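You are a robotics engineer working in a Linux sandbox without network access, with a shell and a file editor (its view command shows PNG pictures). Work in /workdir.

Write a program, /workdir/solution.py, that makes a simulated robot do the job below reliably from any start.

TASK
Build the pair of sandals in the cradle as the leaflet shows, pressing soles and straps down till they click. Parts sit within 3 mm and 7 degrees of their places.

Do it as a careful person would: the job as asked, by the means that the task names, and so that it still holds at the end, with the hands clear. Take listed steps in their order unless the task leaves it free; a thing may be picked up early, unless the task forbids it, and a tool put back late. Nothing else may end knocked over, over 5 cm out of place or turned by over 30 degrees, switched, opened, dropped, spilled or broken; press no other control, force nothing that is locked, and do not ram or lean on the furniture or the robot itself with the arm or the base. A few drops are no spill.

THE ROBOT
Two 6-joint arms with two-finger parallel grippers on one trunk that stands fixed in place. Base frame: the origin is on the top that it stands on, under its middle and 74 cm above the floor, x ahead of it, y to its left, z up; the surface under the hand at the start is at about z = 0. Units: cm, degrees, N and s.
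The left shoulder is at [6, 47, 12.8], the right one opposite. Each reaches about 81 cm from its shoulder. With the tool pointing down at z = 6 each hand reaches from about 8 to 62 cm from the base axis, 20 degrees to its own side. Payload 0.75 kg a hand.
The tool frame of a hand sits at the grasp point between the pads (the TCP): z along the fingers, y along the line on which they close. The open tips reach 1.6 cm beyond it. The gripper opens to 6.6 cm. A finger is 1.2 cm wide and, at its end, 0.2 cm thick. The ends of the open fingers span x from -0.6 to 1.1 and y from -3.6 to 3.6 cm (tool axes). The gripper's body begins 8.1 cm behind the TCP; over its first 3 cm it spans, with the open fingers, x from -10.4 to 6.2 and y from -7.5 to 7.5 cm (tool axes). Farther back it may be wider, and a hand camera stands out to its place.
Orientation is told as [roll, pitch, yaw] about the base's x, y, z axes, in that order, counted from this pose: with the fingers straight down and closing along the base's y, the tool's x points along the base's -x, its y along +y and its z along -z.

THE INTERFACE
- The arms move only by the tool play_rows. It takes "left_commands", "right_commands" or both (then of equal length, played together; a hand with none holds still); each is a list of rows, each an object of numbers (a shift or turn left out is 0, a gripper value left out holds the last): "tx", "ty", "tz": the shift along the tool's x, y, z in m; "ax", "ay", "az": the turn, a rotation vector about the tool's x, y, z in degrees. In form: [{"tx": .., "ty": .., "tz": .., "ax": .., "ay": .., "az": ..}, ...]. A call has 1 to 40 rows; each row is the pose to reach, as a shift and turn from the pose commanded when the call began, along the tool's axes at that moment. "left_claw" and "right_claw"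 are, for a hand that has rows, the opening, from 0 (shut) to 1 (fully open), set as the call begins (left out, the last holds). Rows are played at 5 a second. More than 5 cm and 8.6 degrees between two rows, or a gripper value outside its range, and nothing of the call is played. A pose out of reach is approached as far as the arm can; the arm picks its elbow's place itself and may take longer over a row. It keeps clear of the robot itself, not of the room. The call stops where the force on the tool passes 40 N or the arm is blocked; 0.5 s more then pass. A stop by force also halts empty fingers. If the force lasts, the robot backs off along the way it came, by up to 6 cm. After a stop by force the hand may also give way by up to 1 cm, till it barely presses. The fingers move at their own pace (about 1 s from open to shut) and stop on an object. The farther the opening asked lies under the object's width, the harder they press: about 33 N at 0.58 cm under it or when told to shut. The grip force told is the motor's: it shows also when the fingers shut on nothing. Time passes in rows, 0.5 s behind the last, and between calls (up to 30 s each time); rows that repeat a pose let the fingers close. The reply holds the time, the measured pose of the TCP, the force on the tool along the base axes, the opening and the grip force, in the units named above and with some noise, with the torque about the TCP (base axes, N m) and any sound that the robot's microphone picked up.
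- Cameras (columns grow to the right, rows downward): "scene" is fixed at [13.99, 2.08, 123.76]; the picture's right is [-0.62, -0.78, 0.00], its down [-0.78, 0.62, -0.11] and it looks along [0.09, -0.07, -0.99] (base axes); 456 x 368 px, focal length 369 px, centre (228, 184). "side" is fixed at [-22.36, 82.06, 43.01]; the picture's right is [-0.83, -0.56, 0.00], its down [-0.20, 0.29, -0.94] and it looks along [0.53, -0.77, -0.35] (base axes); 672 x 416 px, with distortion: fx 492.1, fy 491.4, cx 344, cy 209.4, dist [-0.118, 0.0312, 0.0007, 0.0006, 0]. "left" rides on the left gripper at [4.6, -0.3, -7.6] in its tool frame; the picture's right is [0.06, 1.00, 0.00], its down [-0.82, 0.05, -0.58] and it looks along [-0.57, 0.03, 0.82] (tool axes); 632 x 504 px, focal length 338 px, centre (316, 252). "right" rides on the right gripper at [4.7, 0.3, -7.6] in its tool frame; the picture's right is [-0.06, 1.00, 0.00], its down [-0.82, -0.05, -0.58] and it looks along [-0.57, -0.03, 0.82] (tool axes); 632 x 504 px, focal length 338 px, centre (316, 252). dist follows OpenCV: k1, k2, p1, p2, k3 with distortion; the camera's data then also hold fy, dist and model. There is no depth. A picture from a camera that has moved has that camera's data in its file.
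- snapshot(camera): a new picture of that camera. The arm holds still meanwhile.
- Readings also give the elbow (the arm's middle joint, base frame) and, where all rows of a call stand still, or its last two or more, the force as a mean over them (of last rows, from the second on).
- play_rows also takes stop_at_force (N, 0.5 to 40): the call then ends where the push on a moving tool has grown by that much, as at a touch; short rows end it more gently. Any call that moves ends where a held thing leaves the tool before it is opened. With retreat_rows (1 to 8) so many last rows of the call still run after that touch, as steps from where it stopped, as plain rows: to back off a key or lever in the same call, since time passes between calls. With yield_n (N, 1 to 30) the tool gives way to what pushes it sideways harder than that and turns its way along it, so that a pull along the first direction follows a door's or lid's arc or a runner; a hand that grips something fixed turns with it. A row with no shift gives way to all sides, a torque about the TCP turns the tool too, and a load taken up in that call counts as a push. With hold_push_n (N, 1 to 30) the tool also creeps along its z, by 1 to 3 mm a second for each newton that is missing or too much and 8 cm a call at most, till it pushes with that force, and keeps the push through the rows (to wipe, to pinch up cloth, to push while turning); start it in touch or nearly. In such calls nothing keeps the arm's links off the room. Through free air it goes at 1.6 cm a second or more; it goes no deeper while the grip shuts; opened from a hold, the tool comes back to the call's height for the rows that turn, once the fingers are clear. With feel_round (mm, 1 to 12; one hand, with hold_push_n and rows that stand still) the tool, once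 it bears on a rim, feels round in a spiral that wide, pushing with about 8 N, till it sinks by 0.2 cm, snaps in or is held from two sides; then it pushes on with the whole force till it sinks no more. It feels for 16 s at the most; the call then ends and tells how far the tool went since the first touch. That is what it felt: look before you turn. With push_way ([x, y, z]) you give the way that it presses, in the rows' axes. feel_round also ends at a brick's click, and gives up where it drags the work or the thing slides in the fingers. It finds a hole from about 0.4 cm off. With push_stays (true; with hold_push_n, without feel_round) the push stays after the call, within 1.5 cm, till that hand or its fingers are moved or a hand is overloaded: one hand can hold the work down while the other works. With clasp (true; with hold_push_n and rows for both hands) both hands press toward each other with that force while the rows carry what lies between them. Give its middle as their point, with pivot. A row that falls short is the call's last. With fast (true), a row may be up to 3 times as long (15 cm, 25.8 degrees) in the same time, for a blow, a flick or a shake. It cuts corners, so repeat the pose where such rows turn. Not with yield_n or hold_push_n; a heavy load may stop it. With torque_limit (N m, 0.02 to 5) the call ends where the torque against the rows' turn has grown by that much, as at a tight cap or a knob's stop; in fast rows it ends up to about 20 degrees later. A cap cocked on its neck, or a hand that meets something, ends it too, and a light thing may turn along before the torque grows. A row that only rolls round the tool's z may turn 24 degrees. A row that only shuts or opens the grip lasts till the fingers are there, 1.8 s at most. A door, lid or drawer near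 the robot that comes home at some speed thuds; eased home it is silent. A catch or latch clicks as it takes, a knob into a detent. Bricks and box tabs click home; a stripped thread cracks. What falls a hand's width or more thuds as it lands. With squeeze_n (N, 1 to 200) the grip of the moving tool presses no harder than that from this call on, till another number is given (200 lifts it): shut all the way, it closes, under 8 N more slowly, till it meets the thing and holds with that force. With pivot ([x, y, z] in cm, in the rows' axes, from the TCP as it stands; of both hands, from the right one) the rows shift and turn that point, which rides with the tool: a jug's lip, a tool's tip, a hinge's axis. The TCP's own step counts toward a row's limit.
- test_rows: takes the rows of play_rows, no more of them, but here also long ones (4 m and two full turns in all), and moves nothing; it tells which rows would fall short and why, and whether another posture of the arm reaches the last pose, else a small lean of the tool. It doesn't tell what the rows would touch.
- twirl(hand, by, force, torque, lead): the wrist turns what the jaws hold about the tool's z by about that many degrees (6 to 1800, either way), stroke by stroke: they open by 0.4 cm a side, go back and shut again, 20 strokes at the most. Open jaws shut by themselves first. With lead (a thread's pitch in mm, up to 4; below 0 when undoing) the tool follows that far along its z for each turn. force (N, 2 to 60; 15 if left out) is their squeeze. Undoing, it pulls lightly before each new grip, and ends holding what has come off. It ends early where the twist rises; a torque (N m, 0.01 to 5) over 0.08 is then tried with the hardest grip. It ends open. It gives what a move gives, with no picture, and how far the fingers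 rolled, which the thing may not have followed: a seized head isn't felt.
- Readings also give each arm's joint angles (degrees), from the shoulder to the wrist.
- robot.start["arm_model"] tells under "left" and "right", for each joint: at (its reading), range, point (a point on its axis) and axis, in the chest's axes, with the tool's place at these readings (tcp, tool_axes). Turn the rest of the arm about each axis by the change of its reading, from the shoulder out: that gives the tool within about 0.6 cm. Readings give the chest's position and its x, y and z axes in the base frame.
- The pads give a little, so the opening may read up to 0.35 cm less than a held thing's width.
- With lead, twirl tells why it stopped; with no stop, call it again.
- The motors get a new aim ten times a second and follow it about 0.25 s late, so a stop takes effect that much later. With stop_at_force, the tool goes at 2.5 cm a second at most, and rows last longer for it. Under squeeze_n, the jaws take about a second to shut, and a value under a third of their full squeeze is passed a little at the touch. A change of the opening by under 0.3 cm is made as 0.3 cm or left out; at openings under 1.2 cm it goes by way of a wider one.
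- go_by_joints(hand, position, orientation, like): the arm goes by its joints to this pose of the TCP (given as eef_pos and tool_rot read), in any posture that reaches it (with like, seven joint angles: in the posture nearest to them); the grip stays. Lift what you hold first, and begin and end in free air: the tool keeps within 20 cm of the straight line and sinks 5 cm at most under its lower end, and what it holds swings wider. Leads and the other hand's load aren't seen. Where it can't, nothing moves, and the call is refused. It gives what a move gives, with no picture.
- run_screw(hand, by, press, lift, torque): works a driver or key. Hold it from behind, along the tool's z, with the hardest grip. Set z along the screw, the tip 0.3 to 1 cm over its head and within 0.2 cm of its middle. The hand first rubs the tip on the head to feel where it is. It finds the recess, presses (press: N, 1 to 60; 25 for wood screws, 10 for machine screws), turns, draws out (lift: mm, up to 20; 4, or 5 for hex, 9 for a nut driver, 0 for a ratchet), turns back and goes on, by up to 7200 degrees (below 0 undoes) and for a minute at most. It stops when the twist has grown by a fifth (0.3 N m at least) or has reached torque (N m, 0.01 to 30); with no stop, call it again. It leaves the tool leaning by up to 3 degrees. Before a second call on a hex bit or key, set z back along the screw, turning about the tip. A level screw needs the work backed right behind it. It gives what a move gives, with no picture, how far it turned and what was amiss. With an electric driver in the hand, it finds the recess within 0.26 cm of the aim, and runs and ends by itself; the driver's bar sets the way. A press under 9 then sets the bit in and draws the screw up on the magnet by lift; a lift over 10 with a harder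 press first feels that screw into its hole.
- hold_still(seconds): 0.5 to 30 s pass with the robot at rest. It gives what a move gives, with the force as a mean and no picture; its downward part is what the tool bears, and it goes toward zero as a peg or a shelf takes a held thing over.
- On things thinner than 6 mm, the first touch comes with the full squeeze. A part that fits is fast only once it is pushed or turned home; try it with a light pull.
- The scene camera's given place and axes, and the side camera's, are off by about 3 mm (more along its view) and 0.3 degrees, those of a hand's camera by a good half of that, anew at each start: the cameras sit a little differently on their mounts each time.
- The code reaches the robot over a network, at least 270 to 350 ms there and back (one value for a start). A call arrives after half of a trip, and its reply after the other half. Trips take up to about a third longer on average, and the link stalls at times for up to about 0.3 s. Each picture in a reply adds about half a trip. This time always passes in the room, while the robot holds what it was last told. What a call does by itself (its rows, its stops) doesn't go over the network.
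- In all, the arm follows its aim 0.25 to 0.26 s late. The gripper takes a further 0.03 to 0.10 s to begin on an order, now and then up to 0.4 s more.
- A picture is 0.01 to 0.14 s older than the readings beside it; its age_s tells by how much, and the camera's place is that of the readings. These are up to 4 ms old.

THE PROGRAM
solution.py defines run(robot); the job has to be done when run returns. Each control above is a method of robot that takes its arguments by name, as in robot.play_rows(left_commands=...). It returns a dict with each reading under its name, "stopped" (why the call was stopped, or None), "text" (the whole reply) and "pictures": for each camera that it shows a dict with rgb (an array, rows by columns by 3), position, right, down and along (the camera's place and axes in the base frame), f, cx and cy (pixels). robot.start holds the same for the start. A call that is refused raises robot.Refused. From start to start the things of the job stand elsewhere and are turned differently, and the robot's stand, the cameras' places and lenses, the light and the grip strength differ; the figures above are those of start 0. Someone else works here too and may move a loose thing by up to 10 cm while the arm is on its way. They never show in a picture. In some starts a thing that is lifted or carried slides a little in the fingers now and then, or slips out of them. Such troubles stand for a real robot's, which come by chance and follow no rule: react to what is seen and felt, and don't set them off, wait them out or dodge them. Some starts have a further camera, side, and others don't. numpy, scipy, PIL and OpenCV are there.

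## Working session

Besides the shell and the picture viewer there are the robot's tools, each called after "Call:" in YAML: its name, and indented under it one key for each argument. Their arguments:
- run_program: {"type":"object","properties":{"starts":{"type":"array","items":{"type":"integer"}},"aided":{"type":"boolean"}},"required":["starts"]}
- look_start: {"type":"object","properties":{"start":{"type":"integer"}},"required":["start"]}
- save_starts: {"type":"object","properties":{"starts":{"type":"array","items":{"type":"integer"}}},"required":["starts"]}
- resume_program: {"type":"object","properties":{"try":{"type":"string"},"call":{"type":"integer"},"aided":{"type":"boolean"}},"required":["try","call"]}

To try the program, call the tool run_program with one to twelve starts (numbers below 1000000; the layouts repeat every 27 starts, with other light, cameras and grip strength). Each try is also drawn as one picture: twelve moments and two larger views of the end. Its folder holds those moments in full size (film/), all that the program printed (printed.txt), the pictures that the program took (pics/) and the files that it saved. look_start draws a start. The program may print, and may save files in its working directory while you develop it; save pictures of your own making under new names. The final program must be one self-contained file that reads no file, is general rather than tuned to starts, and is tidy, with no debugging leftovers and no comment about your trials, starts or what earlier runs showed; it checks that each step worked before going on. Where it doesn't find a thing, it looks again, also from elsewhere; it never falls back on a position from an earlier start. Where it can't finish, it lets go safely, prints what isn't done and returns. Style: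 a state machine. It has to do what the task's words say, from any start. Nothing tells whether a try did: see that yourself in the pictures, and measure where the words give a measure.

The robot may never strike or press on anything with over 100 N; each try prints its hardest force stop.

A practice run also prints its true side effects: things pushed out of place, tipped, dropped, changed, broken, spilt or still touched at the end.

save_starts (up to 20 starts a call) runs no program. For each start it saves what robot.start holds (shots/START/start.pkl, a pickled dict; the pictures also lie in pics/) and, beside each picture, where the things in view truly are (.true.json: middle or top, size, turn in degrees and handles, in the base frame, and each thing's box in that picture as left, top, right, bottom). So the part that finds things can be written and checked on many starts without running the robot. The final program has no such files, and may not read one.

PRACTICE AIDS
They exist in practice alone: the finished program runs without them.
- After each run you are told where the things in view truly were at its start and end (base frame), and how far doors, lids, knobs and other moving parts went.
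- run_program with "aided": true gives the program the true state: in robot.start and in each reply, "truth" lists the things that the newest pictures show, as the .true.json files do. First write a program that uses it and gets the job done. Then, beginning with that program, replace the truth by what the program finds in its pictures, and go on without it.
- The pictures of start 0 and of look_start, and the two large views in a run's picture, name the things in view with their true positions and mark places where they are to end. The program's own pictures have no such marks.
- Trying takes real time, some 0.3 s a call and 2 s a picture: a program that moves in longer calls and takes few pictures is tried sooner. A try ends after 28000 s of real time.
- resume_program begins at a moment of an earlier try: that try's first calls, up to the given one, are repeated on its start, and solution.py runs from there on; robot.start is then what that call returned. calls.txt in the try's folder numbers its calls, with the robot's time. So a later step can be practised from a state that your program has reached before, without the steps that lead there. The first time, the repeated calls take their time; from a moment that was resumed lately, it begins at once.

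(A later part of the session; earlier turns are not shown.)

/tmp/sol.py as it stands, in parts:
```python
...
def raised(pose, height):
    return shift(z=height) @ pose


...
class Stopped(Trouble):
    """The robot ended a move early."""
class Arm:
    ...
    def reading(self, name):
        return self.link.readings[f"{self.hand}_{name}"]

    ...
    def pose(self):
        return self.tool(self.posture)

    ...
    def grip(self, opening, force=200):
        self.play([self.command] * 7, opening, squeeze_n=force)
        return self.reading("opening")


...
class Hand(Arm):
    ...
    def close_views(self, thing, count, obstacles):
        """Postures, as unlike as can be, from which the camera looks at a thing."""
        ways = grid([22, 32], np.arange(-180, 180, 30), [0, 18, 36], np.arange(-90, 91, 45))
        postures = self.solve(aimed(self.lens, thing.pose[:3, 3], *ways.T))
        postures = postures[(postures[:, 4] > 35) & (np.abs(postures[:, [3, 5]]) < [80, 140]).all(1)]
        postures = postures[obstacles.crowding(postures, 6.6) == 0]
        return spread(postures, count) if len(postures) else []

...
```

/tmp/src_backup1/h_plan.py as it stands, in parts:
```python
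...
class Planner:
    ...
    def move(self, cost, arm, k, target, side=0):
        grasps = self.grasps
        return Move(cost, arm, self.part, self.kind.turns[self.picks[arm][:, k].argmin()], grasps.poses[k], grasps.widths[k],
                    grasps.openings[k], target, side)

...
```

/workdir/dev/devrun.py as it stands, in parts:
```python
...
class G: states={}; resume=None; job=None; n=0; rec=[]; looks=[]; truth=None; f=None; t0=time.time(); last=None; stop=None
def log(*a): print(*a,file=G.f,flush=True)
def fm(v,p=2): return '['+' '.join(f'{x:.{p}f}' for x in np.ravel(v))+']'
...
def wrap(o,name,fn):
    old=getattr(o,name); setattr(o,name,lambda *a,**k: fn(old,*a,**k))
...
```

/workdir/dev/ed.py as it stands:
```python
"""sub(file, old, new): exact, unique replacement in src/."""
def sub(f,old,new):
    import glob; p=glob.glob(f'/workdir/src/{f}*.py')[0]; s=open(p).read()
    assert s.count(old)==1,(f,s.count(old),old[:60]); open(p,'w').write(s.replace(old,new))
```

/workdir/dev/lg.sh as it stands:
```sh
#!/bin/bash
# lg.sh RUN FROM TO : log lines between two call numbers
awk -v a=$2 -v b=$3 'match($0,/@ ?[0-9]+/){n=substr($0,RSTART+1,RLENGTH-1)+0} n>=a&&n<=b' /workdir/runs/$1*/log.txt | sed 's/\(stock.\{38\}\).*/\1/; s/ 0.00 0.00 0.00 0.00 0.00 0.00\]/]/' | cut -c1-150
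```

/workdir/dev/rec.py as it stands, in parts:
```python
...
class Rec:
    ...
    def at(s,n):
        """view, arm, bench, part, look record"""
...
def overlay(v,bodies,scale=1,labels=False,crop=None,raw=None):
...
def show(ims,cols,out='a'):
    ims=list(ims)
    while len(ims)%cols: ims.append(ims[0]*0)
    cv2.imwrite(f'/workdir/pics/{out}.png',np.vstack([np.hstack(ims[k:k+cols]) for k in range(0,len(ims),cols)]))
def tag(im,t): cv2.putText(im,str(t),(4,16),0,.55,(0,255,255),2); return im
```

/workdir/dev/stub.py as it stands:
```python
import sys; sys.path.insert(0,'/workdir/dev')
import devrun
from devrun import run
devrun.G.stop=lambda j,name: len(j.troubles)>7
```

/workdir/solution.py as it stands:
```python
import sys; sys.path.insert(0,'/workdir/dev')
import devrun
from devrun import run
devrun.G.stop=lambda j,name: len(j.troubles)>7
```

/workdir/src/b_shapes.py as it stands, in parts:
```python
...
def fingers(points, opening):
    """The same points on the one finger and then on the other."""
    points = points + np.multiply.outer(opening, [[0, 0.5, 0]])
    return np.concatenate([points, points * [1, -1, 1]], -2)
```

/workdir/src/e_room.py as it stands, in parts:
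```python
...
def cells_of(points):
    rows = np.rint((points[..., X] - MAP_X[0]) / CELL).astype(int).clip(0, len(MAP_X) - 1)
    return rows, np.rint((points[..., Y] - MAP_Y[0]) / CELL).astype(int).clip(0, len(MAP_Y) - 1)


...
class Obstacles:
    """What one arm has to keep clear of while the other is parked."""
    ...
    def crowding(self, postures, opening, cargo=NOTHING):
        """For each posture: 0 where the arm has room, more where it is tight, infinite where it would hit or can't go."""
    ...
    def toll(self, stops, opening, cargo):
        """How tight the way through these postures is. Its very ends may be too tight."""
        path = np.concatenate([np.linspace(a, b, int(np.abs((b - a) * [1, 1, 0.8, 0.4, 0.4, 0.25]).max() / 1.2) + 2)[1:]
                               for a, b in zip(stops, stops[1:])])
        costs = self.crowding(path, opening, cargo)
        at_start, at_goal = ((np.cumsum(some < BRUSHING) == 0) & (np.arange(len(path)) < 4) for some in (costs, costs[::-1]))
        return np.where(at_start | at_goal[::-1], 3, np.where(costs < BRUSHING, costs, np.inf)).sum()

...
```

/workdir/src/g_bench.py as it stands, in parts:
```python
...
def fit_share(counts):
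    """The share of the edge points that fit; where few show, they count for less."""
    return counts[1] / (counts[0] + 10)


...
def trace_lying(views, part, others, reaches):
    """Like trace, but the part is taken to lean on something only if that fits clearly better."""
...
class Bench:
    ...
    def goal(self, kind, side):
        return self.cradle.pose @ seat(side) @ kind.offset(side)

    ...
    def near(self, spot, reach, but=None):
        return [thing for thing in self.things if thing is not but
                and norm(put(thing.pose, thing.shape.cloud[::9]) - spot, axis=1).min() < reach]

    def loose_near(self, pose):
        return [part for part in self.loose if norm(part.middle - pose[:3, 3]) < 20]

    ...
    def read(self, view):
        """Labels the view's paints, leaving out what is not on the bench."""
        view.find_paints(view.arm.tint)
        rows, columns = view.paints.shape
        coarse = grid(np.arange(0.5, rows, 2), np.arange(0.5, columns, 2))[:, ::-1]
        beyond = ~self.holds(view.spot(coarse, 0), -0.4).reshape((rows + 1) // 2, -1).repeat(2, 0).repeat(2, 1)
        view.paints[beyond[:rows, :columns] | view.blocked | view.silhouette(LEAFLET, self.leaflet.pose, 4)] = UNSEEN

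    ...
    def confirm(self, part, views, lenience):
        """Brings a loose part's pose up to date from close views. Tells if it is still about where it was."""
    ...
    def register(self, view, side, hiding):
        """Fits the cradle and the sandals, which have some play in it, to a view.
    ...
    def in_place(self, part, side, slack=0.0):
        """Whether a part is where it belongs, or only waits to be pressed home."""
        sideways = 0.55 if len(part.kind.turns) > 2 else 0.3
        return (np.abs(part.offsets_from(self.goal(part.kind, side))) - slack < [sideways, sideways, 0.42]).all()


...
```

```bash
cd /workdir/dev; cat > e1.py <<'E'
from ed import sub
sub('i_','''        part.pose = self.bench.goal(part.kind, side)
        part.pose, counts = trace_lying([view], part, self.bench.near(part.middle, 14, part), (5, 3, 2))
        if fit_share(counts) > 0.55 and self.bench.in_place(part, side):
            return self.press if part.kind.clicks else self.tick_off
''','''        expected = replace(part, pose=raised(self.bench.goal(part.kind, side), 0.1 * part.kind.clicks))
        for reaches in ((5, 3, 2), (12, 8, 5, 3, 2)):
            part.pose, counts = trace_lying([view], expected, self.bench.near(expected.middle, 14, part), reaches)
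            if fit_share(counts) > 0.55 and self.bench.in_place(part, side):
                return self.press if part.kind.clicks else self.tick_off
''')
E
python3 e1.py; cat >> devrun.py <<'E'
# ---- fault injection for practice: G.drop = {kind name: chance that the fingers open during a carry}
G.drop={}; G.most=2; G.dropped=0
def injected(old,a,postures,opening=None):
    j=G.job
    if G.last=='carry' and j.hold is not None and G.dropped<G.most and G.dice.random()<G.drop.get(j.move.part.kind.name,0):
        G.dropped+=1; stops=[a.posture,*postures]; path=np.concatenate([np.linspace(p,q,int(np.abs(q-p).max()/2)+2)[1:] for p,q in zip(stops,stops[1:])])
        k=G.dice.integers(len(path)); old(a,path[:k+1][::-1][::4][::-1]); w=a.reading('opening'); a.grip(min(j.move.grasp.width+1.5,6.6)); a.grip(0,20)
        log('INJECTED drop',G.n,j.move.part.kind.name,fm(a.pose[:3,3],1)); a.command,a.adrift=a.posture,True; raise Stopped('held thing left the tool (injected)')
    return old(a,postures,opening)
_install=install
def install():
    _install(); wrap(Arm,'follow',injected); G.dice=np.random.default_rng(abs(hash(os.getcwd()))%10**8)
E
cd ..; cp dev/stub.py solution.py
```

```text
(no output)
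```

Call:
run_program:
  starts: [46,47,48,50,51,52,53,28,31]
  aided: true

```text
start 46: the program ran to its end; ended at 1548 s after 806 calls; force stops 0; side effects: none; picture: runs/027_start46/film.png
truly, at the start (base frame, cm): left outsole middle [31.2, 13.1, 0.8], turned -7.0 degrees; heel cushion middle [21.0, 47.0, 0.8], turned -169.0 degrees; right outsole middle [30.7, -20.8, 0.8], turned 0.0 degrees; heel cushion middle [40.0, -50.4, 0.8], turned -5.0 degrees; left cork midsole middle [23.6, 24.5, 0.9], turned -3.0 degrees; left footbed middle [27.6, 37.1, 0.4], turned 26.0 degrees; heel strap middle [43.3, 41.7, 0.9], turned 93.0 degrees; ankle strap middle [65.3, 28.4, 0.8], turned -63.0 degrees; middle strap middle [48.2, 1.7, 0.8], turned -89.0 degrees; toe strap middle [33.8, 40.9, 1.3], turned 11.0 degrees; right cork midsole middle [19.4, -30.6, 0.9], turned -1.0 degrees; right footbed middle [24.5, -42.9, 0.4], turned -10.0 degrees; heel strap middle [24.1, -56.0, 0.9], turned 152.0 degrees; ankle strap middle [39.2, -31.5, 0.8], turned -89.0 degrees; middle strap middle [25.6, -43.3, 1.5], turned 169.0 degrees; toe strap middle [58.0, -37.0, 0.8], turned -113.0 degrees
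truly, at the end (base frame, cm): left outsole middle [32.2, 2.6, 2.0], turned 0.0 degrees; heel cushion middle [25.9, 2.7, 3.4], turned 166.0 degrees; right outsole middle [32.2, -8.5, 2.0], turned 1.0 degrees; heel cushion middle [25.9, -8.6, 3.4], turned -144.0 degrees; left cork midsole middle [32.2, 2.6, 3.0], turned 0.0 degrees; left footbed middle [32.2, 2.6, 3.9], turned -1.0 degrees; heel strap middle [26.3, 2.7, 5.1], turned 0.0 degrees; ankle strap middle [31.5, 2.8, 5.4], turned 179.0 degrees; middle strap middle [34.4, 2.8, 4.9], turned 180.0 degrees; toe strap middle [37.4, 2.5, 4.5], turned 180.0 degrees; right cork midsole middle [32.2, -8.5, 3.0], turned 1.0 degrees; right footbed middle [32.2, -8.5, 3.9], turned 1.0 degrees; heel strap middle [26.3, -8.7, 5.1], turned 0.0 degrees; ankle strap middle [31.5, -8.8, 5.4], turned -179.0 degrees; middle strap middle [34.4, -8.7, 4.9], turned -179.0 degrees; toe strap middle [37.3, -8.4, 4.5], turned -180.0 degrees
Both sandals are built.
calls 806 moves 25 troubles 2 1146s

start 47: the program ran to its end; ended at 1790 s after 929 calls; force stops 0; side effects: none; picture: runs/027_start47/film.png
truly, at the start (base frame, cm): left outsole middle [46.2, 42.7, 0.8], turned 171.0 degrees; heel cushion middle [58.6, 25.6, 0.8], turned -17.0 degrees; right outsole middle [28.6, -25.8, 0.8], turned 175.0 degrees; heel cushion middle [12.4, -34.5, 0.8], turned 173.0 degrees; left cork midsole middle [23.1, 12.6, 0.9], turned 135.0 degrees; left footbed middle [27.5, 27.1, 0.4], turned 7.0 degrees; heel strap middle [21.8, 39.4, 0.9], turned 11.0 degrees; ankle strap middle [54.2, 17.3, 0.8], turned -160.0 degrees; middle strap middle [36.8, 10.0, 0.8], turned 168.0 degrees; toe strap middle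 [28.1, 31.1, 1.2], turned 89.0 degrees; right cork midsole middle [30.7, -35.6, 0.9], turned 0.0 degrees; right footbed middle [30.5, -46.1, 0.4], turned -5.0 degrees; heel strap middle [47.6, -13.0, 0.9], turned -145.0 degrees; ankle strap middle [47.6, -6.5, 0.8], turned 17.0 degrees; middle strap middle [16.3, -58.5, 0.8], turned 159.0 degrees; toe strap middle [24.7, -59.9, 0.8], turned 33.0 degrees
truly, at the end (base frame, cm): left outsole middle [32.2, -2.4, 2.0], turned 0.0 degrees; heel cushion middle [25.9, -2.3, 3.4], turned -149.0 degrees; right outsole middle [32.2, -13.5, 2.0], turned 0.0 degrees; heel cushion middle [25.9, -13.6, 3.4], turned 40.0 degrees; left cork midsole middle [32.2, -2.4, 3.0], turned 0.0 degrees; left footbed middle [32.2, -2.4, 3.9], turned 0.0 degrees; heel strap middle [26.3, -2.3, 5.1], turned 0.0 degrees; ankle strap middle [31.5, -2.2, 5.4], turned 179.0 degrees; middle strap middle [34.4, -2.3, 4.9], turned 180.0 degrees; toe strap middle [37.3, -2.6, 4.5], turned 179.0 degrees; right cork midsole middle [32.2, -13.5, 3.0], turned 0.0 degrees; right footbed middle [32.2, -13.5, 3.9], turned 0.0 degrees; heel strap middle [26.3, -13.6, 5.1], turned 0.0 degrees; ankle strap middle [31.5, -13.7, 5.4], turned -180.0 degrees; middle strap middle [34.4, -13.7, 4.9], turned -180.0 degrees; toe strap middle [37.3, -13.4, 4.5], turned -180.0 degrees
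Both sandals are built.
calls 929 moves 29 troubles 5 1383s

start 48: the program ran to its end; ended at 1417 s after 749 calls; force stops 0; side effects: none; picture: runs/027_start48/film.png
truly, at the start (base frame, cm): left outsole middle [30.7, 14.7, 0.8], turned 0.0 degrees; heel cushion middle [32.8, 50.7, 0.8], turned -88.0 degrees; right outsole middle [29.5, -18.8, 0.8], turned 173.0 degrees; heel cushion middle [53.3, -45.4, 0.8], turned 10.0 degrees; left cork midsole middle [24.4, 24.2, 0.9], turned -5.0 degrees; left footbed middle [25.1, 35.0, 0.4], turned 12.0 degrees; heel strap middle [43.0, 14.3, 0.9], turned 86.0 degrees; ankle strap middle [60.3, 36.3, 0.8], turned 20.0 degrees; middle strap middle [17.2, 7.9, 0.8], turned -156.0 degrees; toe strap middle [53.4, 34.3, 0.8], turned -156.0 degrees; right cork midsole middle [28.9, -30.2, 0.9], turned -5.0 degrees; right footbed middle [30.8, -40.7, 0.4], turned -2.0 degrees; heel strap middle [33.0, -56.7, 0.9], turned -28.0 degrees; ankle strap middle [36.1, -48.4, 0.8], turned 132.0 degrees; middle strap middle [29.2, -44.3, 1.2], turned -127.0 degrees; toe strap middle [43.3, -24.6, 0.8], turned 30.0 degrees
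truly, at the end (base frame, cm): left outsole middle [32.2, 2.6, 2.0], turned 0.0 degrees; heel cushion middle [26.0, 2.7, 3.4], turned 124.0 degrees; right outsole middle [32.3, -8.5, 2.0], turned 0.0 degrees; heel cushion middle [26.0, -8.5, 3.4], turned -2.0 degrees; left cork midsole middle [32.2, 2.6, 3.0], turned 0.0 degrees; left footbed middle [32.2, 2.6, 3.9], turned 0.0 degrees; heel strap middle [26.4, 2.8, 5.1], turned 0.0 degrees; ankle strap middle [31.6, 2.8, 5.4], turned -180.0 degrees; middle strap middle [34.5, 2.8, 4.9], turned 180.0 degrees; toe strap middle [37.4, 2.5, 4.5], turned 179.0 degrees; right cork midsole middle [32.3, -8.5, 3.0], turned 0.0 degrees; right footbed middle [32.3, -8.5, 3.9], turned 0.0 degrees; heel strap middle [26.4, -8.6, 5.1], turned 0.0 degrees; ankle strap middle [31.6, -8.7, 5.4], turned 180.0 degrees; middle strap middle [34.5, -8.7, 4.9], turned 180.0 degrees; toe strap middle [37.4, -8.4, 4.5], turned -179.0 degrees
Both sandals are built.
calls 749 moves 23 troubles 0 1126s

start 50: the program ran to its end; ended at 1662 s after 878 calls; force stops 0; side effects: none; picture: runs/027_start50/film.png
truly, at the start (base frame, cm): left outsole middle [27.8, 14.6, 0.8], turned 9.0 degrees; heel cushion middle [63.1, 29.0, 0.8], turned 38.0 degrees; right outsole middle [28.2, -21.0, 0.8], turned -7.0 degrees; heel cushion middle [39.7, -30.2, 0.8], turned 143.0 degrees; left cork midsole middle [30.7, 24.6, 0.9], turned 0.0 degrees; left footbed middle [27.0, 38.7, 0.4], turned -14.0 degrees; heel strap middle [56.8, 41.9, 0.9], turned -160.0 degrees; ankle strap middle [30.6, 40.8, 1.2], turned 108.0 degrees; middle strap middle [21.1, 37.6, 1.2], turned -154.0 degrees; toe strap middle [52.8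, 32.1, 0.8], turned 25.0 degrees; right cork midsole middle [16.2, -30.9, 0.9], turned 1.0 degrees; right footbed middle [25.0, -44.2, 0.4], turned 15.0 degrees; heel strap middle [37.6, -42.6, 0.9], turned -15.0 degrees; ankle strap middle [58.3, -40.3, 0.8], turned 22.0 degrees; middle strap middle [57.6, -26.1, 0.8], turned 43.0 degrees; toe strap middle [22.5, -43.7, 1.4], turned 146.0 degrees
truly, at the end (base frame, cm): left outsole middle [32.2, 2.6, 2.0], turned 0.0 degrees; heel cushion middle [25.9, 2.6, 3.4], turned -101.0 degrees; right outsole middle [32.2, -8.6, 2.0], turned 0.0 degrees; heel cushion middle [26.0, -8.6, 3.4], turned -34.0 degrees; left cork midsole middle [32.2, 2.6, 3.0], turned 0.0 degrees; left footbed middle [32.2, 2.6, 3.9], turned 0.0 degrees; heel strap middle [26.3, 2.7, 5.1], turned 1.0 degrees; ankle strap middle [31.5, 2.8, 5.4], turned 180.0 degrees; middle strap middle [34.4, 2.8, 4.9], turned 179.0 degrees; toe strap middle [37.3, 2.5, 4.5], turned 180.0 degrees; right cork midsole middle [32.2, -8.6, 3.0], turned 0.0 degrees; right footbed middle [32.2, -8.6, 3.9], turned 0.0 degrees; heel strap middle [26.4, -8.7, 5.1], turned 0.0 degrees; ankle strap middle [31.5, -8.8, 5.4], turned -180.0 degrees; middle strap middle [34.5, -8.8, 4.9], turned -180.0 degrees; toe strap middle [37.4, -8.5, 4.5], turned -180.0 degrees
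Both sandals are built.
calls 878 moves 25 troubles 4 1300s

start 51: the program ran to its end; ended at 1343 s after 712 calls; force stops 0; side effects: none; picture: runs/027_start51/film.png
truly, at the start (base frame, cm): left outsole middle [28.9, 13.0, 0.8], turned 0.0 degrees; heel cushion middle [18.7, 53.1, 0.8], turned -87.0 degrees; right outsole middle [25.2, -20.9, 0.8], turned -3.0 degrees; heel cushion middle [42.1, -18.3, 0.8], turned 16.0 degrees; left cork midsole middle [26.1, 23.8, 0.9], turned -8.0 degrees; left footbed middle [30.0, 39.0, 0.4], turned 32.0 degrees; heel strap middle [58.2, 43.8, 0.9], turned 176.0 degrees; ankle strap middle [40.8, 38.8, 0.8], turned -100.0 degrees; middle strap middle [43.4, 6.3, 2.4], turned 24.0 degrees; toe strap middle [39.5, 27.4, 0.8], turned -176.0 degrees; right cork midsole middle [30.7, -30.7, 0.9], turned 0.0 degrees; right footbed middle [24.8, -40.7, 0.4], turned 3.0 degrees; heel strap middle [32.6, -55.1, 0.9], turned 39.0 degrees; ankle strap middle [15.7, -30.1, 0.8], turned -161.0 degrees; middle strap middle [29.3, -40.6, 1.5], turned -127.0 degrees; toe strap middle [21.6, -48.5, 0.8], turned -105.0 degrees
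truly, at the end (base frame, cm): left outsole middle [32.3, 2.6, 2.0], turned 0.0 degrees; heel cushion middle [26.0, 2.7, 3.4], turned 132.0 degrees; right outsole middle [32.3, -8.6, 2.0], turned 0.0 degrees; heel cushion middle [25.9, -8.6, 3.4], turned -99.0 degrees; left cork midsole middle [32.3, 2.6, 3.0], turned 0.0 degrees; left footbed middle [32.3, 2.6, 3.9], turned 0.0 degrees; heel strap middle [26.4, 2.7, 5.1], turned 0.0 degrees; ankle strap middle [31.6, 2.8, 5.4], turned 180.0 degrees; middle strap middle [34.5, 2.8, 4.9], turned 180.0 degrees; toe strap middle [37.4, 2.5, 4.5], turned -180.0 degrees; right cork midsole middle [32.3, -8.6, 3.0], turned 0.0 degrees; right footbed middle [32.3, -8.6, 3.9], turned 0.0 degrees; heel strap middle [26.4, -8.7, 5.1], turned 0.0 degrees; ankle strap middle [31.6, -8.8, 5.4], turned -179.0 degrees; middle strap middle [34.5, -8.8, 4.9], turned -180.0 degrees; toe strap middle [37.4, -8.4, 4.5], turned -180.0 degrees
Both sandals are built.
calls 712 moves 21 troubles 1 1044s

start 52: the program ran to its end; ended at 1570 s after 809 calls; force stops 0; side effects: none; picture: runs/027_start52/film.png
truly, at the start (base frame, cm): left outsole middle [22.9, 13.7, 0.8], turned 18.0 degrees; heel cushion middle [23.6, 45.1, 0.8], turned -86.0 degrees; right outsole middle [26.0, -20.0, 0.8], turned -17.0 degrees; heel cushion middle [57.9, -47.9, 0.8], turned 21.0 degrees; left cork midsole middle [30.7, 24.6, 0.9], turned 0.0 degrees; left footbed middle [32.9, 35.9, 0.4], turned 14.0 degrees; heel strap middle [58.8, 23.0, 0.9], turned -176.0 degrees; ankle strap middle [37.6, 16.1, 0.8], turned -3.0 degrees; middle strap middle [25.6, 38.2, 1.2], turned 111.0 degrees; toe strap middle [59.0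, 28.7, 0.8], turned -61.0 degrees; right cork midsole middle [29.2, -31.5, 0.9], turned 5.0 degrees; right footbed middle [27.7, -45.3, 0.4], turned 24.0 degrees; heel strap middle [53.7, -29.3, 0.9], turned -80.0 degrees; ankle strap middle [59.8, -38.9, 0.8], turned -48.0 degrees; middle strap middle [42.4, -55.5, 0.8], turned 42.0 degrees; toe strap middle [42.2, -27.2, 0.8], turned 39.0 degrees
truly, at the end (base frame, cm): left outsole middle [32.2, 2.6, 2.0], turned 0.0 degrees; heel cushion middle [25.9, 2.6, 3.4], turned 124.0 degrees; right outsole middle [32.2, -8.5, 2.0], turned 0.0 degrees; heel cushion middle [26.0, -8.5, 3.4], turned -35.0 degrees; left cork midsole middle [32.2, 2.6, 3.0], turned 0.0 degrees; left footbed middle [32.2, 2.6, 3.9], turned 0.0 degrees; heel strap middle [26.3, 2.7, 5.1], turned 1.0 degrees; ankle strap middle [31.5, 2.8, 5.4], turned 180.0 degrees; middle strap middle [34.4, 2.8, 4.9], turned -180.0 degrees; toe strap middle [37.3, 2.5, 4.5], turned 180.0 degrees; right cork midsole middle [32.2, -8.5, 3.0], turned 0.0 degrees; right footbed middle [32.2, -8.5, 3.9], turned 0.0 degrees; heel strap middle [26.4, -8.6, 5.1], turned 0.0 degrees; ankle strap middle [31.5, -8.7, 5.4], turned 180.0 degrees; middle strap middle [34.4, -8.7, 4.9], turned 180.0 degrees; toe strap middle [37.4, -8.4, 4.5], turned -180.0 degrees
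Both sandals are built.
calls 809 moves 27 troubles 3 1208s

start 53: the program ran to its end; ended at 1595 s after 816 calls; force stops 0; side effects: none; picture: runs/027_start53/film.png
truly, at the start (base frame, cm): left outsole middle [21.6, 14.0, 0.8], turned 4.0 degrees; heel cushion middle [14.0, 34.4, 0.8], turned 160.0 degrees; right outsole middle [21.1, -19.8, 0.8], turned -18.0 degrees; heel cushion middle [27.6, -55.6, 0.8], turned 0.0 degrees; left cork midsole middle [16.4, 25.4, 0.9], turned -1.0 degrees; left footbed middle [34.4, 35.6, 0.4], turned 1.0 degrees; heel strap middle [38.4, 46.8, 0.9], turned -135.0 degrees; ankle strap middle [56.3, 37.3, 0.8], turned -116.0 degrees; middle strap middle [42.7, 18.7, 0.8], turned -74.0 degrees; toe strap middle [35.4, 35.2, 1.5], turned -141.0 degrees; right cork midsole middle [27.6, -31.4, 0.9], turned 5.0 degrees; right footbed middle [31.5, -43.6, 0.4], turned -6.0 degrees; heel strap middle [42.8, -57.3, 0.9], turned 75.0 degrees; ankle strap middle [46.8, 5.2, 0.8], turned -118.0 degrees; middle strap middle [47.6, -12.3, 0.8], turned 138.0 degrees; toe strap middle [63.4, -39.1, 0.8], turned -117.0 degrees
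truly, at the end (base frame, cm): left outsole middle [32.3, 2.6, 2.0], turned 0.0 degrees; heel cushion middle [26.0, 2.7, 3.4], turned 130.0 degrees; right outsole middle [32.2, -8.6, 2.0], turned 0.0 degrees; heel cushion middle [26.0, -8.6, 3.4], turned -57.0 degrees; left cork midsole middle [32.3, 2.6, 3.0], turned 0.0 degrees; left footbed middle [32.3, 2.6, 3.9], turned -1.0 degrees; heel strap middle [26.4, 2.7, 5.1], turned 0.0 degrees; ankle strap middle [31.6, 2.8, 5.4], turned 179.0 degrees; middle strap middle [34.5, 2.7, 4.9], turned 179.0 degrees; toe strap middle [37.4, 2.4, 4.5], turned 180.0 degrees; right cork midsole middle [32.2, -8.6, 3.0], turned 0.0 degrees; right footbed middle [32.2, -8.6, 3.9], turned 0.0 degrees; heel strap middle [26.3, -8.7, 5.1], turned 0.0 degrees; ankle strap middle [31.5, -8.8, 5.4], turned 180.0 degrees; middle strap middle [34.4, -8.8, 4.9], turned -180.0 degrees; toe strap middle [37.4, -8.5, 4.5], turned -179.0 degrees
Both sandals are built.
calls 816 moves 25 troubles 4 1281s

start 28: the program ran to its end; ended at 106 s after 46 calls; force stops 0; side effects: none; picture: runs/027_start28/film.png
truly, at the start (base frame, cm): left outsole middle [28.9, 14.8, 0.8], turned -5.0 degrees; heel cushion middle [50.4, 35.3, 0.8], turned -11.0 degrees; right outsole middle [29.1, -20.4, 0.8], turned -2.0 degrees; heel cushion middle [46.7, -52.1, 0.8], turned -86.0 degrees; left cork midsole middle [25.6, 24.6, 0.9], turned 3.0 degrees; left footbed middle [26.3, 36.8, 0.4], turned -4.0 degrees; heel strap middle [53.5, 27.5, 0.9], turned -123.0 degrees; ankle strap middle [60.2, 34.9, 0.8], turned 133.0 degrees; middle strap middle [45.5, 5.0, 0.8], turned 48.0 degrees; toe strap middle [29.5,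 50.6, 0.8], turned 64.0 degrees; right cork midsole middle [30.7, -30.7, 0.9], turned 0.0 degrees; right footbed middle [24.6, -41.3, 0.4], turned -12.0 degrees; heel strap middle [45.0, -59.2, 0.9], turned 161.0 degrees; ankle strap middle [25.7, -39.5, 1.6], turned 77.0 degrees; middle strap middle [59.3, -37.7, 0.8], turned -137.0 degrees; toe strap middle [23.9, -52.4, 0.8], turned 8.0 degrees
truly, at the end (base frame, cm): left outsole middle [28.9, 14.8, 0.8], turned -5.0 degrees; heel cushion middle [50.4, 35.3, 0.8], turned -11.0 degrees; right outsole middle [29.1, -20.4, 0.8], turned -2.0 degrees; heel cushion middle [46.7, -52.1, 0.8], turned -86.0 degrees; left cork midsole middle [25.6, 24.6, 0.9], turned 3.0 degrees; left footbed middle [26.3, 36.8, 0.4], turned -4.0 degrees; heel strap middle [53.5, 27.5, 0.9], turned -123.0 degrees; ankle strap middle [60.2, 34.9, 0.8], turned 133.0 degrees; middle strap middle [45.5, 5.0, 0.8], turned 48.0 degrees; toe strap middle [29.5, 50.6, 0.8], turned 64.0 degrees; right cork midsole middle [30.7, -30.7, 0.9], turned 0.0 degrees; right footbed middle [24.6, -41.3, 0.4], turned -12.0 degrees; heel strap middle [45.0, -59.2, 0.9], turned 161.0 degrees; ankle strap middle [25.7, -39.5, 1.6], turned 77.0 degrees; middle strap middle [59.3, -37.7, 0.8], turned -137.0 degrees; toe strap middle [23.9, -52.4, 0.8], turned 8.0 degrees
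Not done: left outsole, right outsole, left cork midsole, right cork midsole, left heel cushion, right heel cushion, left footbed, right footbed, left toe strap, right toe strap, left middle strap, right middle strap, left ankle strap, right ankle strap, left heel strap, right heel strap. Last trouble: the left arm finds no free way.
calls 46 moves 0 troubles 8 60s

start 31: the program ran to its end; ended at 1546 s after 806 calls; force stops 0; side effects: none; picture: runs/027_start31/film.png
truly, at the start (base frame, cm): left outsole middle [16.1, 13.2, 0.8], turned 12.0 degrees; heel cushion middle [42.2, 27.0, 0.8], turned -40.0 degrees; right outsole middle [26.7, -25.9, 0.8], turned -85.0 degrees; heel cushion middle [52.3, -40.8, 0.8], turned 145.0 degrees; left cork midsole middle [29.3, 23.7, 0.9], turned -1.0 degrees; left footbed middle [21.7, 36.3, 0.4], turned -4.0 degrees; heel strap middle [9.6, 21.6, 0.9], turned 112.0 degrees; ankle strap middle [41.1, -22.1, 0.8], turned -21.0 degrees; middle strap middle [56.9, 23.6, 0.8], turned -119.0 degrees; toe strap middle [63.7, 39.8, 0.8], turned -67.0 degrees; right cork midsole middle [27.3, -53.9, 0.9], turned 28.0 degrees; right footbed middle [30.7, -40.6, 0.4], turned 0.0 degrees; heel strap middle [66.6, -38.7, 0.9], turned -132.0 degrees; ankle strap middle [15.0, -5.9, 0.8], turned 159.0 degrees; middle strap middle [36.7, 14.6, 0.8], turned 17.0 degrees; toe strap middle [44.9, -52.4, 0.8], turned -48.0 degrees
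truly, at the end (base frame, cm): left outsole middle [32.3, 2.5, 2.0], turned 0.0 degrees; heel cushion middle [26.0, 2.6, 3.4], turned -82.0 degrees; right outsole middle [32.2, -8.5, 2.0], turned 0.0 degrees; heel cushion middle [26.0, -8.6, 3.4], turned 124.0 degrees; left cork midsole middle [32.3, 2.5, 3.0], turned 0.0 degrees; left footbed middle [32.3, 2.5, 3.9], turned 0.0 degrees; heel strap middle [26.4, 2.6, 5.1], turned 1.0 degrees; ankle strap middle [31.5, -8.8, 5.4], turned -180.0 degrees; middle strap middle [34.5, 2.7, 4.9], turned -180.0 degrees; toe strap middle [37.4, 2.4, 4.5], turned -180.0 degrees; right cork midsole middle [32.2, -8.5, 3.0], turned 0.0 degrees; right footbed middle [32.2, -8.5, 3.9], turned 0.0 degrees; heel strap middle [26.4, -8.7, 5.1], turned 0.0 degrees; ankle strap middle [31.6, 2.7, 5.4], turned -180.0 degrees; middle strap middle [34.5, -8.7, 4.9], turned -180.0 degrees; toe strap middle [37.4, -8.4, 4.5], turned 180.0 degrees
Both sandals are built.
calls 806 moves 22 troubles 2 1239s
```

```bash
cd /workdir/dev; head -8 ../runs/027_start28/log.txt; python3 sm.py 027 2>&1 | grep -E "==|!!|OFF|unseen|rub[1-9]|->aside" | grep -v "^rest" | sed 's/go(\([lr]\) c[^)]*)/go\1/g; s/aside:\(...\)([^)]*)/aside:\1/g' | cut -c1-260; cat > t2.py <<'E'
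from rec import *
R=Rec('027_start28')
for n in list(R.rec)[-34:-18]:
    e=R.rec[n]; print(n,e['c'],e['r'].get('left_joint angles'),e['r'].get('left_eef_pos'))
L=R.looks[max(R.looks)]
for p in L['fixtures']: print(p[:3,3],np.degrees(np.arctan2(p[1,0],p[0,0])))
E
python3 t2.py
```

```text
  set_up @0 0s
  find_cradle @4 4s
  calibrate @7 5s
TROUBLE 32 calibrate the left arm finds no free way
  recover @32 37s
  calibrate @34 40s
TROUBLE 34 calibrate the left arm finds no free way
  recover @34 41s
== 027_start28
== 027_start31
cork midsole -1  @243 +55 gor !!201 carry stopped in row 6 (right hand): held thing left the !!204 weigh_up cork midsole isn't in fingers gor ins3 rub0.72 rub0.24 snap F18
middle strap -1  @592 +94 aside:mid gol ins9 rub1.29 rub1.17 ins27 snap F17
== 027_start46
toe strap -1     @453 +79 aside:toe !!384 take toe strap isn't where it was aside:toe gor ins3 rub0.24 snap F20
middle strap 1   @567 +69 aside:mid gol !!526 take middle strap isn't where it was gol ins3 snap F19
ankle strap 1    @694 +62 aside:ank unseen ->aside unseen gol gol ins6 snap F19
heel strap -1    @804 +78 aside:hee gor ins27 rub1.18 snap F26
== 027_start47
heel cushion 1   @315 +68 gol ins3 OFF[0.52 0.13 1.18] !!271 tamp no hand can press there gol ins6 rub0.51 rub0.30 
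footbed 1        @424 +109 aside:toe !!321 take toe strap isn't where it was gol !!338 take fingers didn't close on footbed gol !!356 take fingers didn't close on footbed gol !!376 take fingers didn't close on footbed gol ins3 rub0.10 snap F26
== 027_start48
== 027_start50
cork midsole 1   @212 +75 gol !!153 carry stopped in row 7 (left hand): held thing left  !!156 weigh_up cork midsole isn't in fingers gol ins9 rub0.15 snap F12
cork midsole -1  @266 +54 gor !!225 carry stopped in row 7 (right hand): held thing left the !!228 weigh_up cork midsole isn't in fingers gor ins3 rub0.12 snap F18
heel cushion 1   @373 +76 gol ->aside gol ins15 rub9.00 
== 027_start51
cork midsole 1   @185 +43 gol !!144 approach cork midsole isn't where it was gol ins3 rub0.71 rub0.28 snap F18
heel cushion 1   @277 +36 gol ins3 rub0.45 rub0.14 OFF[0.11 0.25 1.07] rub9.00 
== 027_start52
cork midsole -1  @239 +60 gor !!193 carry stopped in row 6 (right hand): held thing left the !!196 weigh_up cork midsole isn't in fingers gor ins3 rub0.18 snap F26
footbed 1        @380 +73 aside:mid gol !!353 aim cradle doesn't look as it should ins6 rub0.19 snap F24
== 027_start53
outsole -1       @140 +140 gor !!104 take stopped in row 4 (right hand): held thing left  !!107 weigh_up outsole isn't in fingers gor ins6 rub0.01 
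heel cushion 1   @289 +37 gol !!255 approach heel cushion isn't where it was OFF[5.56 35.78 2.17] gol ins6 
middle strap 1   @554 +75 aside:mid gol !!500 approach middle strap isn't where it was gol ins9 snap F30
ankle strap -1   @722 +51 gol ins21 rub1.14 rub0.62 rub0.28 snap F15
13 snapshot None None
14 play_rows [46.7, 34.7, 0.0, 57.3, -12.9, 104.3, -8.5] [40.98, 16.21, 14.32]
15 play_rows [44.8, 47.6, 0.0, 47.2, -36.2, 119.5, -37.9] [45.22, 22.48, 12.93]
16 snapshot None None
17 play_rows [68.1, 33.2, 0.0, 50.9, -30.4, 84.7, -111.9] [35.81, -0.15, 20.82]
18 play_rows [72.3, 30.6, 0.0, 51.2, -29.5, 78.7, -125.2] [32.29, -3.81, 23.49]
19 snapshot None None
20 play_rows [79.7, 49.1, 0.0, 21.4, -41.0, 120.7, -56.0] [25.97, 0.25, 22.32]
21 snapshot None None
22 play_rows [77.8, 23.6, 0.0, 88.5, -54.7, 45.4, -115.5] [29.0, -4.46, 13.75]
23 play_rows [77.6, 21.8, 0.0, 92.8, -55.9, 40.6, -118.7] [28.22, -4.1, 13.0]
24 snapshot None None
25 play_rows [67.9, 0.0, 0.0, 120.1, -75.7, 62.2, -97.6] [36.05, 18.43, 19.31]
26 snapshot None None
27 play_rows [59.1, 18.5, 0.0, 83.7, -29.3, 78.6, -32.6] [37.2, 13.55, 15.46]
28 play_rows [49.8, 43.4, 0.0, 43.9, 20.3, 96.6, 37.0] [35.29, 1.69, 13.18]
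[32.  -3.6  0. ] 0.0
[47.4 25.6  0. ] 0.0
[ 47.4 -32.    0. ] 0.0
[62.4 -0.4  0. ] 0.0
```

```bash
cd /workdir/dev; cat > t2.py <<'E'
from rec import *
R=Rec('027_start28')
for n in range(29,38):
    e=R.rec[n]; print(n,e['c'],e['r'].get('left_joint angles'),e['r'].get('left_eef_pos'))
n=max(R.looks); v,a,B,part,L=R.at(n)
ob=Obstacles(a,B.room,[],5,3)
for q in (v.posture,np.delete(R.rec[36]['r']['left_joint angles'],2)*[-1,1,1,-1,1,-1]):
  print(q,ob.crowding(q[None],6.6))
  links,tool=a.links(q),a.tool(q)
  for nm,p in (('tips',put(tool,fingers(FINGER_SKIN,6.6))),('body',put(tool,BODY_SKIN)),('up',put(links[1],UPPER_ARM)),('fore',put(links[2],FOREARM))):
    for k in range(4):
        bad=p[:,2]<ob.maps[k][cells_of(p)]
        if bad.any(): print(nm,k,p[bad][:3],ob.maps[k][cells_of(p[bad])][:3])
for P in (a.close_views(B.cradle,6,ob),a.close_views(B.racks[0],3,ob)):
  for q in P:
    print(q,[int(np.isfinite(ob.toll([q,s],6.6,NOTHING))) for s in np.clip(q+DETOURS,LOWEST+1,HIGHEST-1)],sum(np.isfinite(ob.toll([q,s],6.6,NOTHING)) for s in np.clip(q+SWERVES,LOWEST+1,HIGHEST-1)))
E
python3 t2.py; cd ..; dev/lg.sh 027_start47 262 272;  dev/lg.sh 027_start47 326 395 | cut -c1-140
```

```text
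29 play_rows [43.6, 65.4, 0.0, 14.6, 53.7, 108.9, 84.5] [35.26, -1.89, 12.98]
30 snapshot None None
31 play_rows [38.1, 51.7, 0.0, 1.8, 0.6, 126.9, 41.0] [46.23, 15.29, 24.61]
32 snapshot None None
33 play_rows [38.0, 50.6, 0.0, 2.0, 0.5, 126.8, 40.6] [46.08, 15.46, 25.46]
34 play_rows [38.0, 50.7, 0.0, 1.9, 0.5, 126.8, 40.6] [46.08, 15.45, 25.46]
35 play_rows [38.1, 50.3, 0.0, 3.2, 0.5, 126.1, 40.6] [46.16, 15.38, 25.29]
36 play_rows [38.1, 50.2, 0.0, 3.3, 0.5, 126.1, 40.6] [46.16, 15.39, 25.32]
37 play_rows [38.0, 50.1, 0.0, 3.3, 0.5, 126.1, 40.6] [46.15, 15.4, 25.34]
[-38.07  42.48  20.35  -0.52 117.52 -40.92] [0.]
[-38.1  50.2   3.3  -0.5 126.1 -40.6] [inf]
[-50.25  28.27  77.12 -40.67  69.01 -57.75] [1, 1, 1, 1, 1, 1, 1, 1, 1, 1, 1] 64
[-77.54  21.67  92.88  55.57  40.57 119.  ] [1, 1, 1, 1, 1, 1, 1, 1, 1, 1, 1] 48
[-79.62  48.29  23.02  40.83 120.3   55.62] [1, 1, 1, 1, 1, 1, 1, 1, 1, 1, 1] 52
[-43.51  63.79  17.87 -53.62 107.94 -83.06] [1, 1, 1, 1, 1, 1, 1, 1, 1, 1, 1] 55
[-31.74  13.89 101.32 -76.13  55.18 -99.1 ] [1, 1, 1, 1, 1, 1, 1, 1, 1, 1, 1] 84
[-72.12  30.64  51.08  29.44  78.69 125.41] [1, 1, 1, 1, 1, 1, 1, 1, 1, 1, 1] 68
[ -9.78  25.66  81.49 -34.19  91.84 -25.75] [1, 1, 1, 1, 1, 1, 1, 1, 1, 1, 1] 68
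[-68.02  -0.1  120.36  75.75  62.33  97.86] [1, 1, 1, 1, 1, 1, 1, 1, 1, 0, 1] 73
[-44.85  47.93  46.75  36.29 119.78  37.82] [1, 1, 1, 1, 1, 1, 1, 1, 1, 1, 1] 64
  insert @266 561s
    sink 267 0.85 went [0.04 0.03 -0.88] F [-0.7, -0.3, 3.0] proud 0.52
    sink 268 0.45 went [0.02 0.05 -0.56] F [0.4, -2.9, 2.2] proud -0.04
  inspect @270 568s
    register 271 [-0.04 0.06 -0.05 -0.04 -0.37 -0.07 -0.01 -0.07 0.07 0.00 0.03 0.30] [564 507]
    in_place False [0.52 0.13 1.18] [-0.31 0.11 1.04 -0.49 -7.20 -0.22] [144 112]
  tamp @271 569s
TROUBLE 271 tamp no hand can press there
  recover @271 569s
  approach @329 684s
MOVE footbed 1 at [27 27 0] c3.2 left w3.5+1.8 b-14 q [-42 3 131 -13 54 138] > [-62 48 49 -13 88 118] 
    confirm 332 True moved [-0.07 -0.01 -0.09] 0.1 [157 153] truth d=[-0.46 0.15 -0.23] yaw 7.0 tilt 0
  take @332 687s
    close_in 3 [-0.01 0.02 -0.05] rot [-0.2 0.2 0.0]
    confirm 336 True moved [0.00 0.01 0.02] 0.0 [308 274] truth d=[-0.46 0.15 -0.21] yaw 7.0 tilt 0
    sink 337 1.78 went [0.05 0.03 -1.77] F [0.1, -2.1, 2.3] 
TROUBLE 338 take the fingers didn't close on the footbed
  recover @338 693s
  search @341 696s
    confirm 347 False moved [0.00 0.00 0.00] 0.0 [210  76] truth d=[4.71 -29.49 3.57] yaw 6.0 tilt 0
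    confirm 347 False moved [0.00 0.00 0.00] 0.0 [210  76] truth d=[1.74 32.71 3.57] yaw -5.0 tilt 0
    stock 2 views: 10 loose 6 built; footbed [3
  approach @347 702s
MOVE footbed 1 at [27 27 0] c3.2 left w3.5+1.8 b-14 q [-42 3 131 -13 54 139] > [-62 48 49 -13 88 118] 
    confirm 350 True moved [-0.09 -0.01 -0.06] 0.2 [159 157] truth d=[-0.39 0.13 -0.21] yaw 6.0 tilt 0
  take @350 705s
    close_in 3 [-0.04 -0.07 0.01] rot [0.2 0.4 0.1]
    confirm 354 True moved [0.00 -0.01 -0.01] 0.0 [309 278] truth d=[-0.39 0.12 -0.22] yaw 6.0 tilt 0
    sink 355 1.83 went [0.04 0.05 -1.83] F [0.0, -1.1, 2.6] 
TROUBLE 356 take the fingers didn't close on the footbed
  recover @356 711s
  search @359 714s
    confirm 367 False moved [0.00 0.00 0.00] 0.0 [309 278] truth d=[4.71 -29.49 3.57] yaw 6.0 tilt 0
    confirm 367 False moved [0.00 0.00 0.00] 0.0 [309 278] truth d=[1.74 32.71 3.57] yaw -5.0 tilt 0
    stock 3 views: 10 loose 6 built; footbed [3
  approach @367 723s
MOVE footbed 1 at [27 27 0] c3.2 left w3.5+1.8 b-14 q [-42 3 131 -13 54 139] > [-62 48 49 -13 88 118] 
    confirm 370 True moved [-0.07 0.01 -0.08] 0.2 [157 154] truth d=[-0.39 0.16 -0.21] yaw 6.0 tilt 0
  take @370 727s
    close_in 3 [-0.01 0.01 -0.10] rot [-0.0 0.4 0.2]
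    confirm 374 True moved [0.00 -0.00 0.01] 0.0 [308 270] truth d=[-0.39 0.16 -0.20] yaw 6.0 tilt 0
    sink 375 1.73 went [0.02 0.01 -1.74] F [0.4, -0.3, 3.4] 
TROUBLE 376 take the fingers didn't close on the footbed
  recover @376 733s
  search @379 736s
    confirm 387 False moved [0.00 0.00 0.00] 0.0 [308 270] truth d=[4.71 -29.59 3.57] yaw 6.0 tilt 0
    confirm 387 False moved [0.00 0.00 0.00] 0.0 [308 270] truth d=[1.74 32.71 3.57] yaw -5.0 tilt 0
    stock 3 views: 10 loose 6 built; footbed [3
  approach @387 745s
MOVE footbed 1 at [27 27 0] c3.3 left w4.9+1.7 b0 q [-46 -0 135 -1 44 -52] > [-64 44 55 -1 79 -65] 
    confirm 389 True moved [-0.06 0.01 -0.03] 0.2 [255 244] truth d=[-0.42 0.18 -0.16] yaw 6.0 tilt 0
  take @389 747s
    close_in 3 [0.04 0.10 -0.02] rot [0.3 0.2 0.2]
    confirm 393 True moved [0.00 -0.00 0.01] 0.0 [510 495] truth d=[-0.42 0.17 -0.16] yaw 6.0 tilt 0
    sink 394 1.73 went [0.11 -0.09 -1.57] F [0.7, -0.6, 2.1] 
```

```bash
cd /workdir/dev; cat > t1.py <<'E'
from rec import *
R=Rec('027_start47'); ims=[]
for n in (337,338,356,376,395): print(n,R.rec[n]['r']['left_opening'],R.rec[n]['r']['left_finger_force'],R.rec[n]['r']['left_contact_force'])
v,a,B,part,L=R.at(336); B.read(v); B.confirm(part,[v],0)
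ims.append(tag(overlay(v,[(part.shape,part.pose)],1),336))
v,a,B,part,L=R.at(271); side=L['side']
v.camera=inv(B.register(v,side,B.loose_near(part.pose)))@v.camera
ims.append(tag(overlay(v,[(part.shape,B.goal(part.kind,side))]+[(t.shape,t.pose) for t in B.built],2,crop=(part.middle,252)),271))
show([np.hstack(ims)],1)
dev=[]
import os
for d in sorted(glob.glob('/workdir/runs/027*')):
    R=Rec(os.path.basename(d)); es=list(R.rec.values())
    for e,f in zip(es,es[1:]):
        if e['c']=='play_rows' and not e['r']['stopped']:
            h='left' if 'left_commands' in e['k'] else 'right'; s=1 if h=='left' else -1
            dev.append(np.abs(np.delete(e['r'][h+'_joint angles'],2)*[-s,1,1,-s,1,-s]-f['before'][h]))
print(np.percentile(dev,[50,99,99.7,100],axis=0)); print(np.sort(np.max(dev,1))[-25:])
E
python3 t1.py
```

```text
337 5.34 0.0 [0.1, -2.1, 2.3]
338 4.45 11.2 [1.3, -1.3, 7.0]
356 4.43 11.2 [3.4, -1.8, 5.3]
376 4.45 11.0 [0.7, -2.2, 3.6]
395 4.53 11.4 [-1.0, -0.3, 3.9]
[[ 0.25  0.58  0.29  0.18  0.16  0.26]
 [ 0.75  2.4   1.7   1.88  0.83  0.96]
 [ 0.96  2.66  2.07  2.45  1.1   1.16]
 [ 1.25 32.11 55.93  3.03 26.66  2.12]]
[ 2.66  2.66  2.66  2.71  2.74  2.76  2.78  2.79  2.79  2.79  2.83  2.84  2.86  2.87  2.88  2.89  2.96  3.    3.01  3.03  3.03  3.04  3.15  4.17 55.93]
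```

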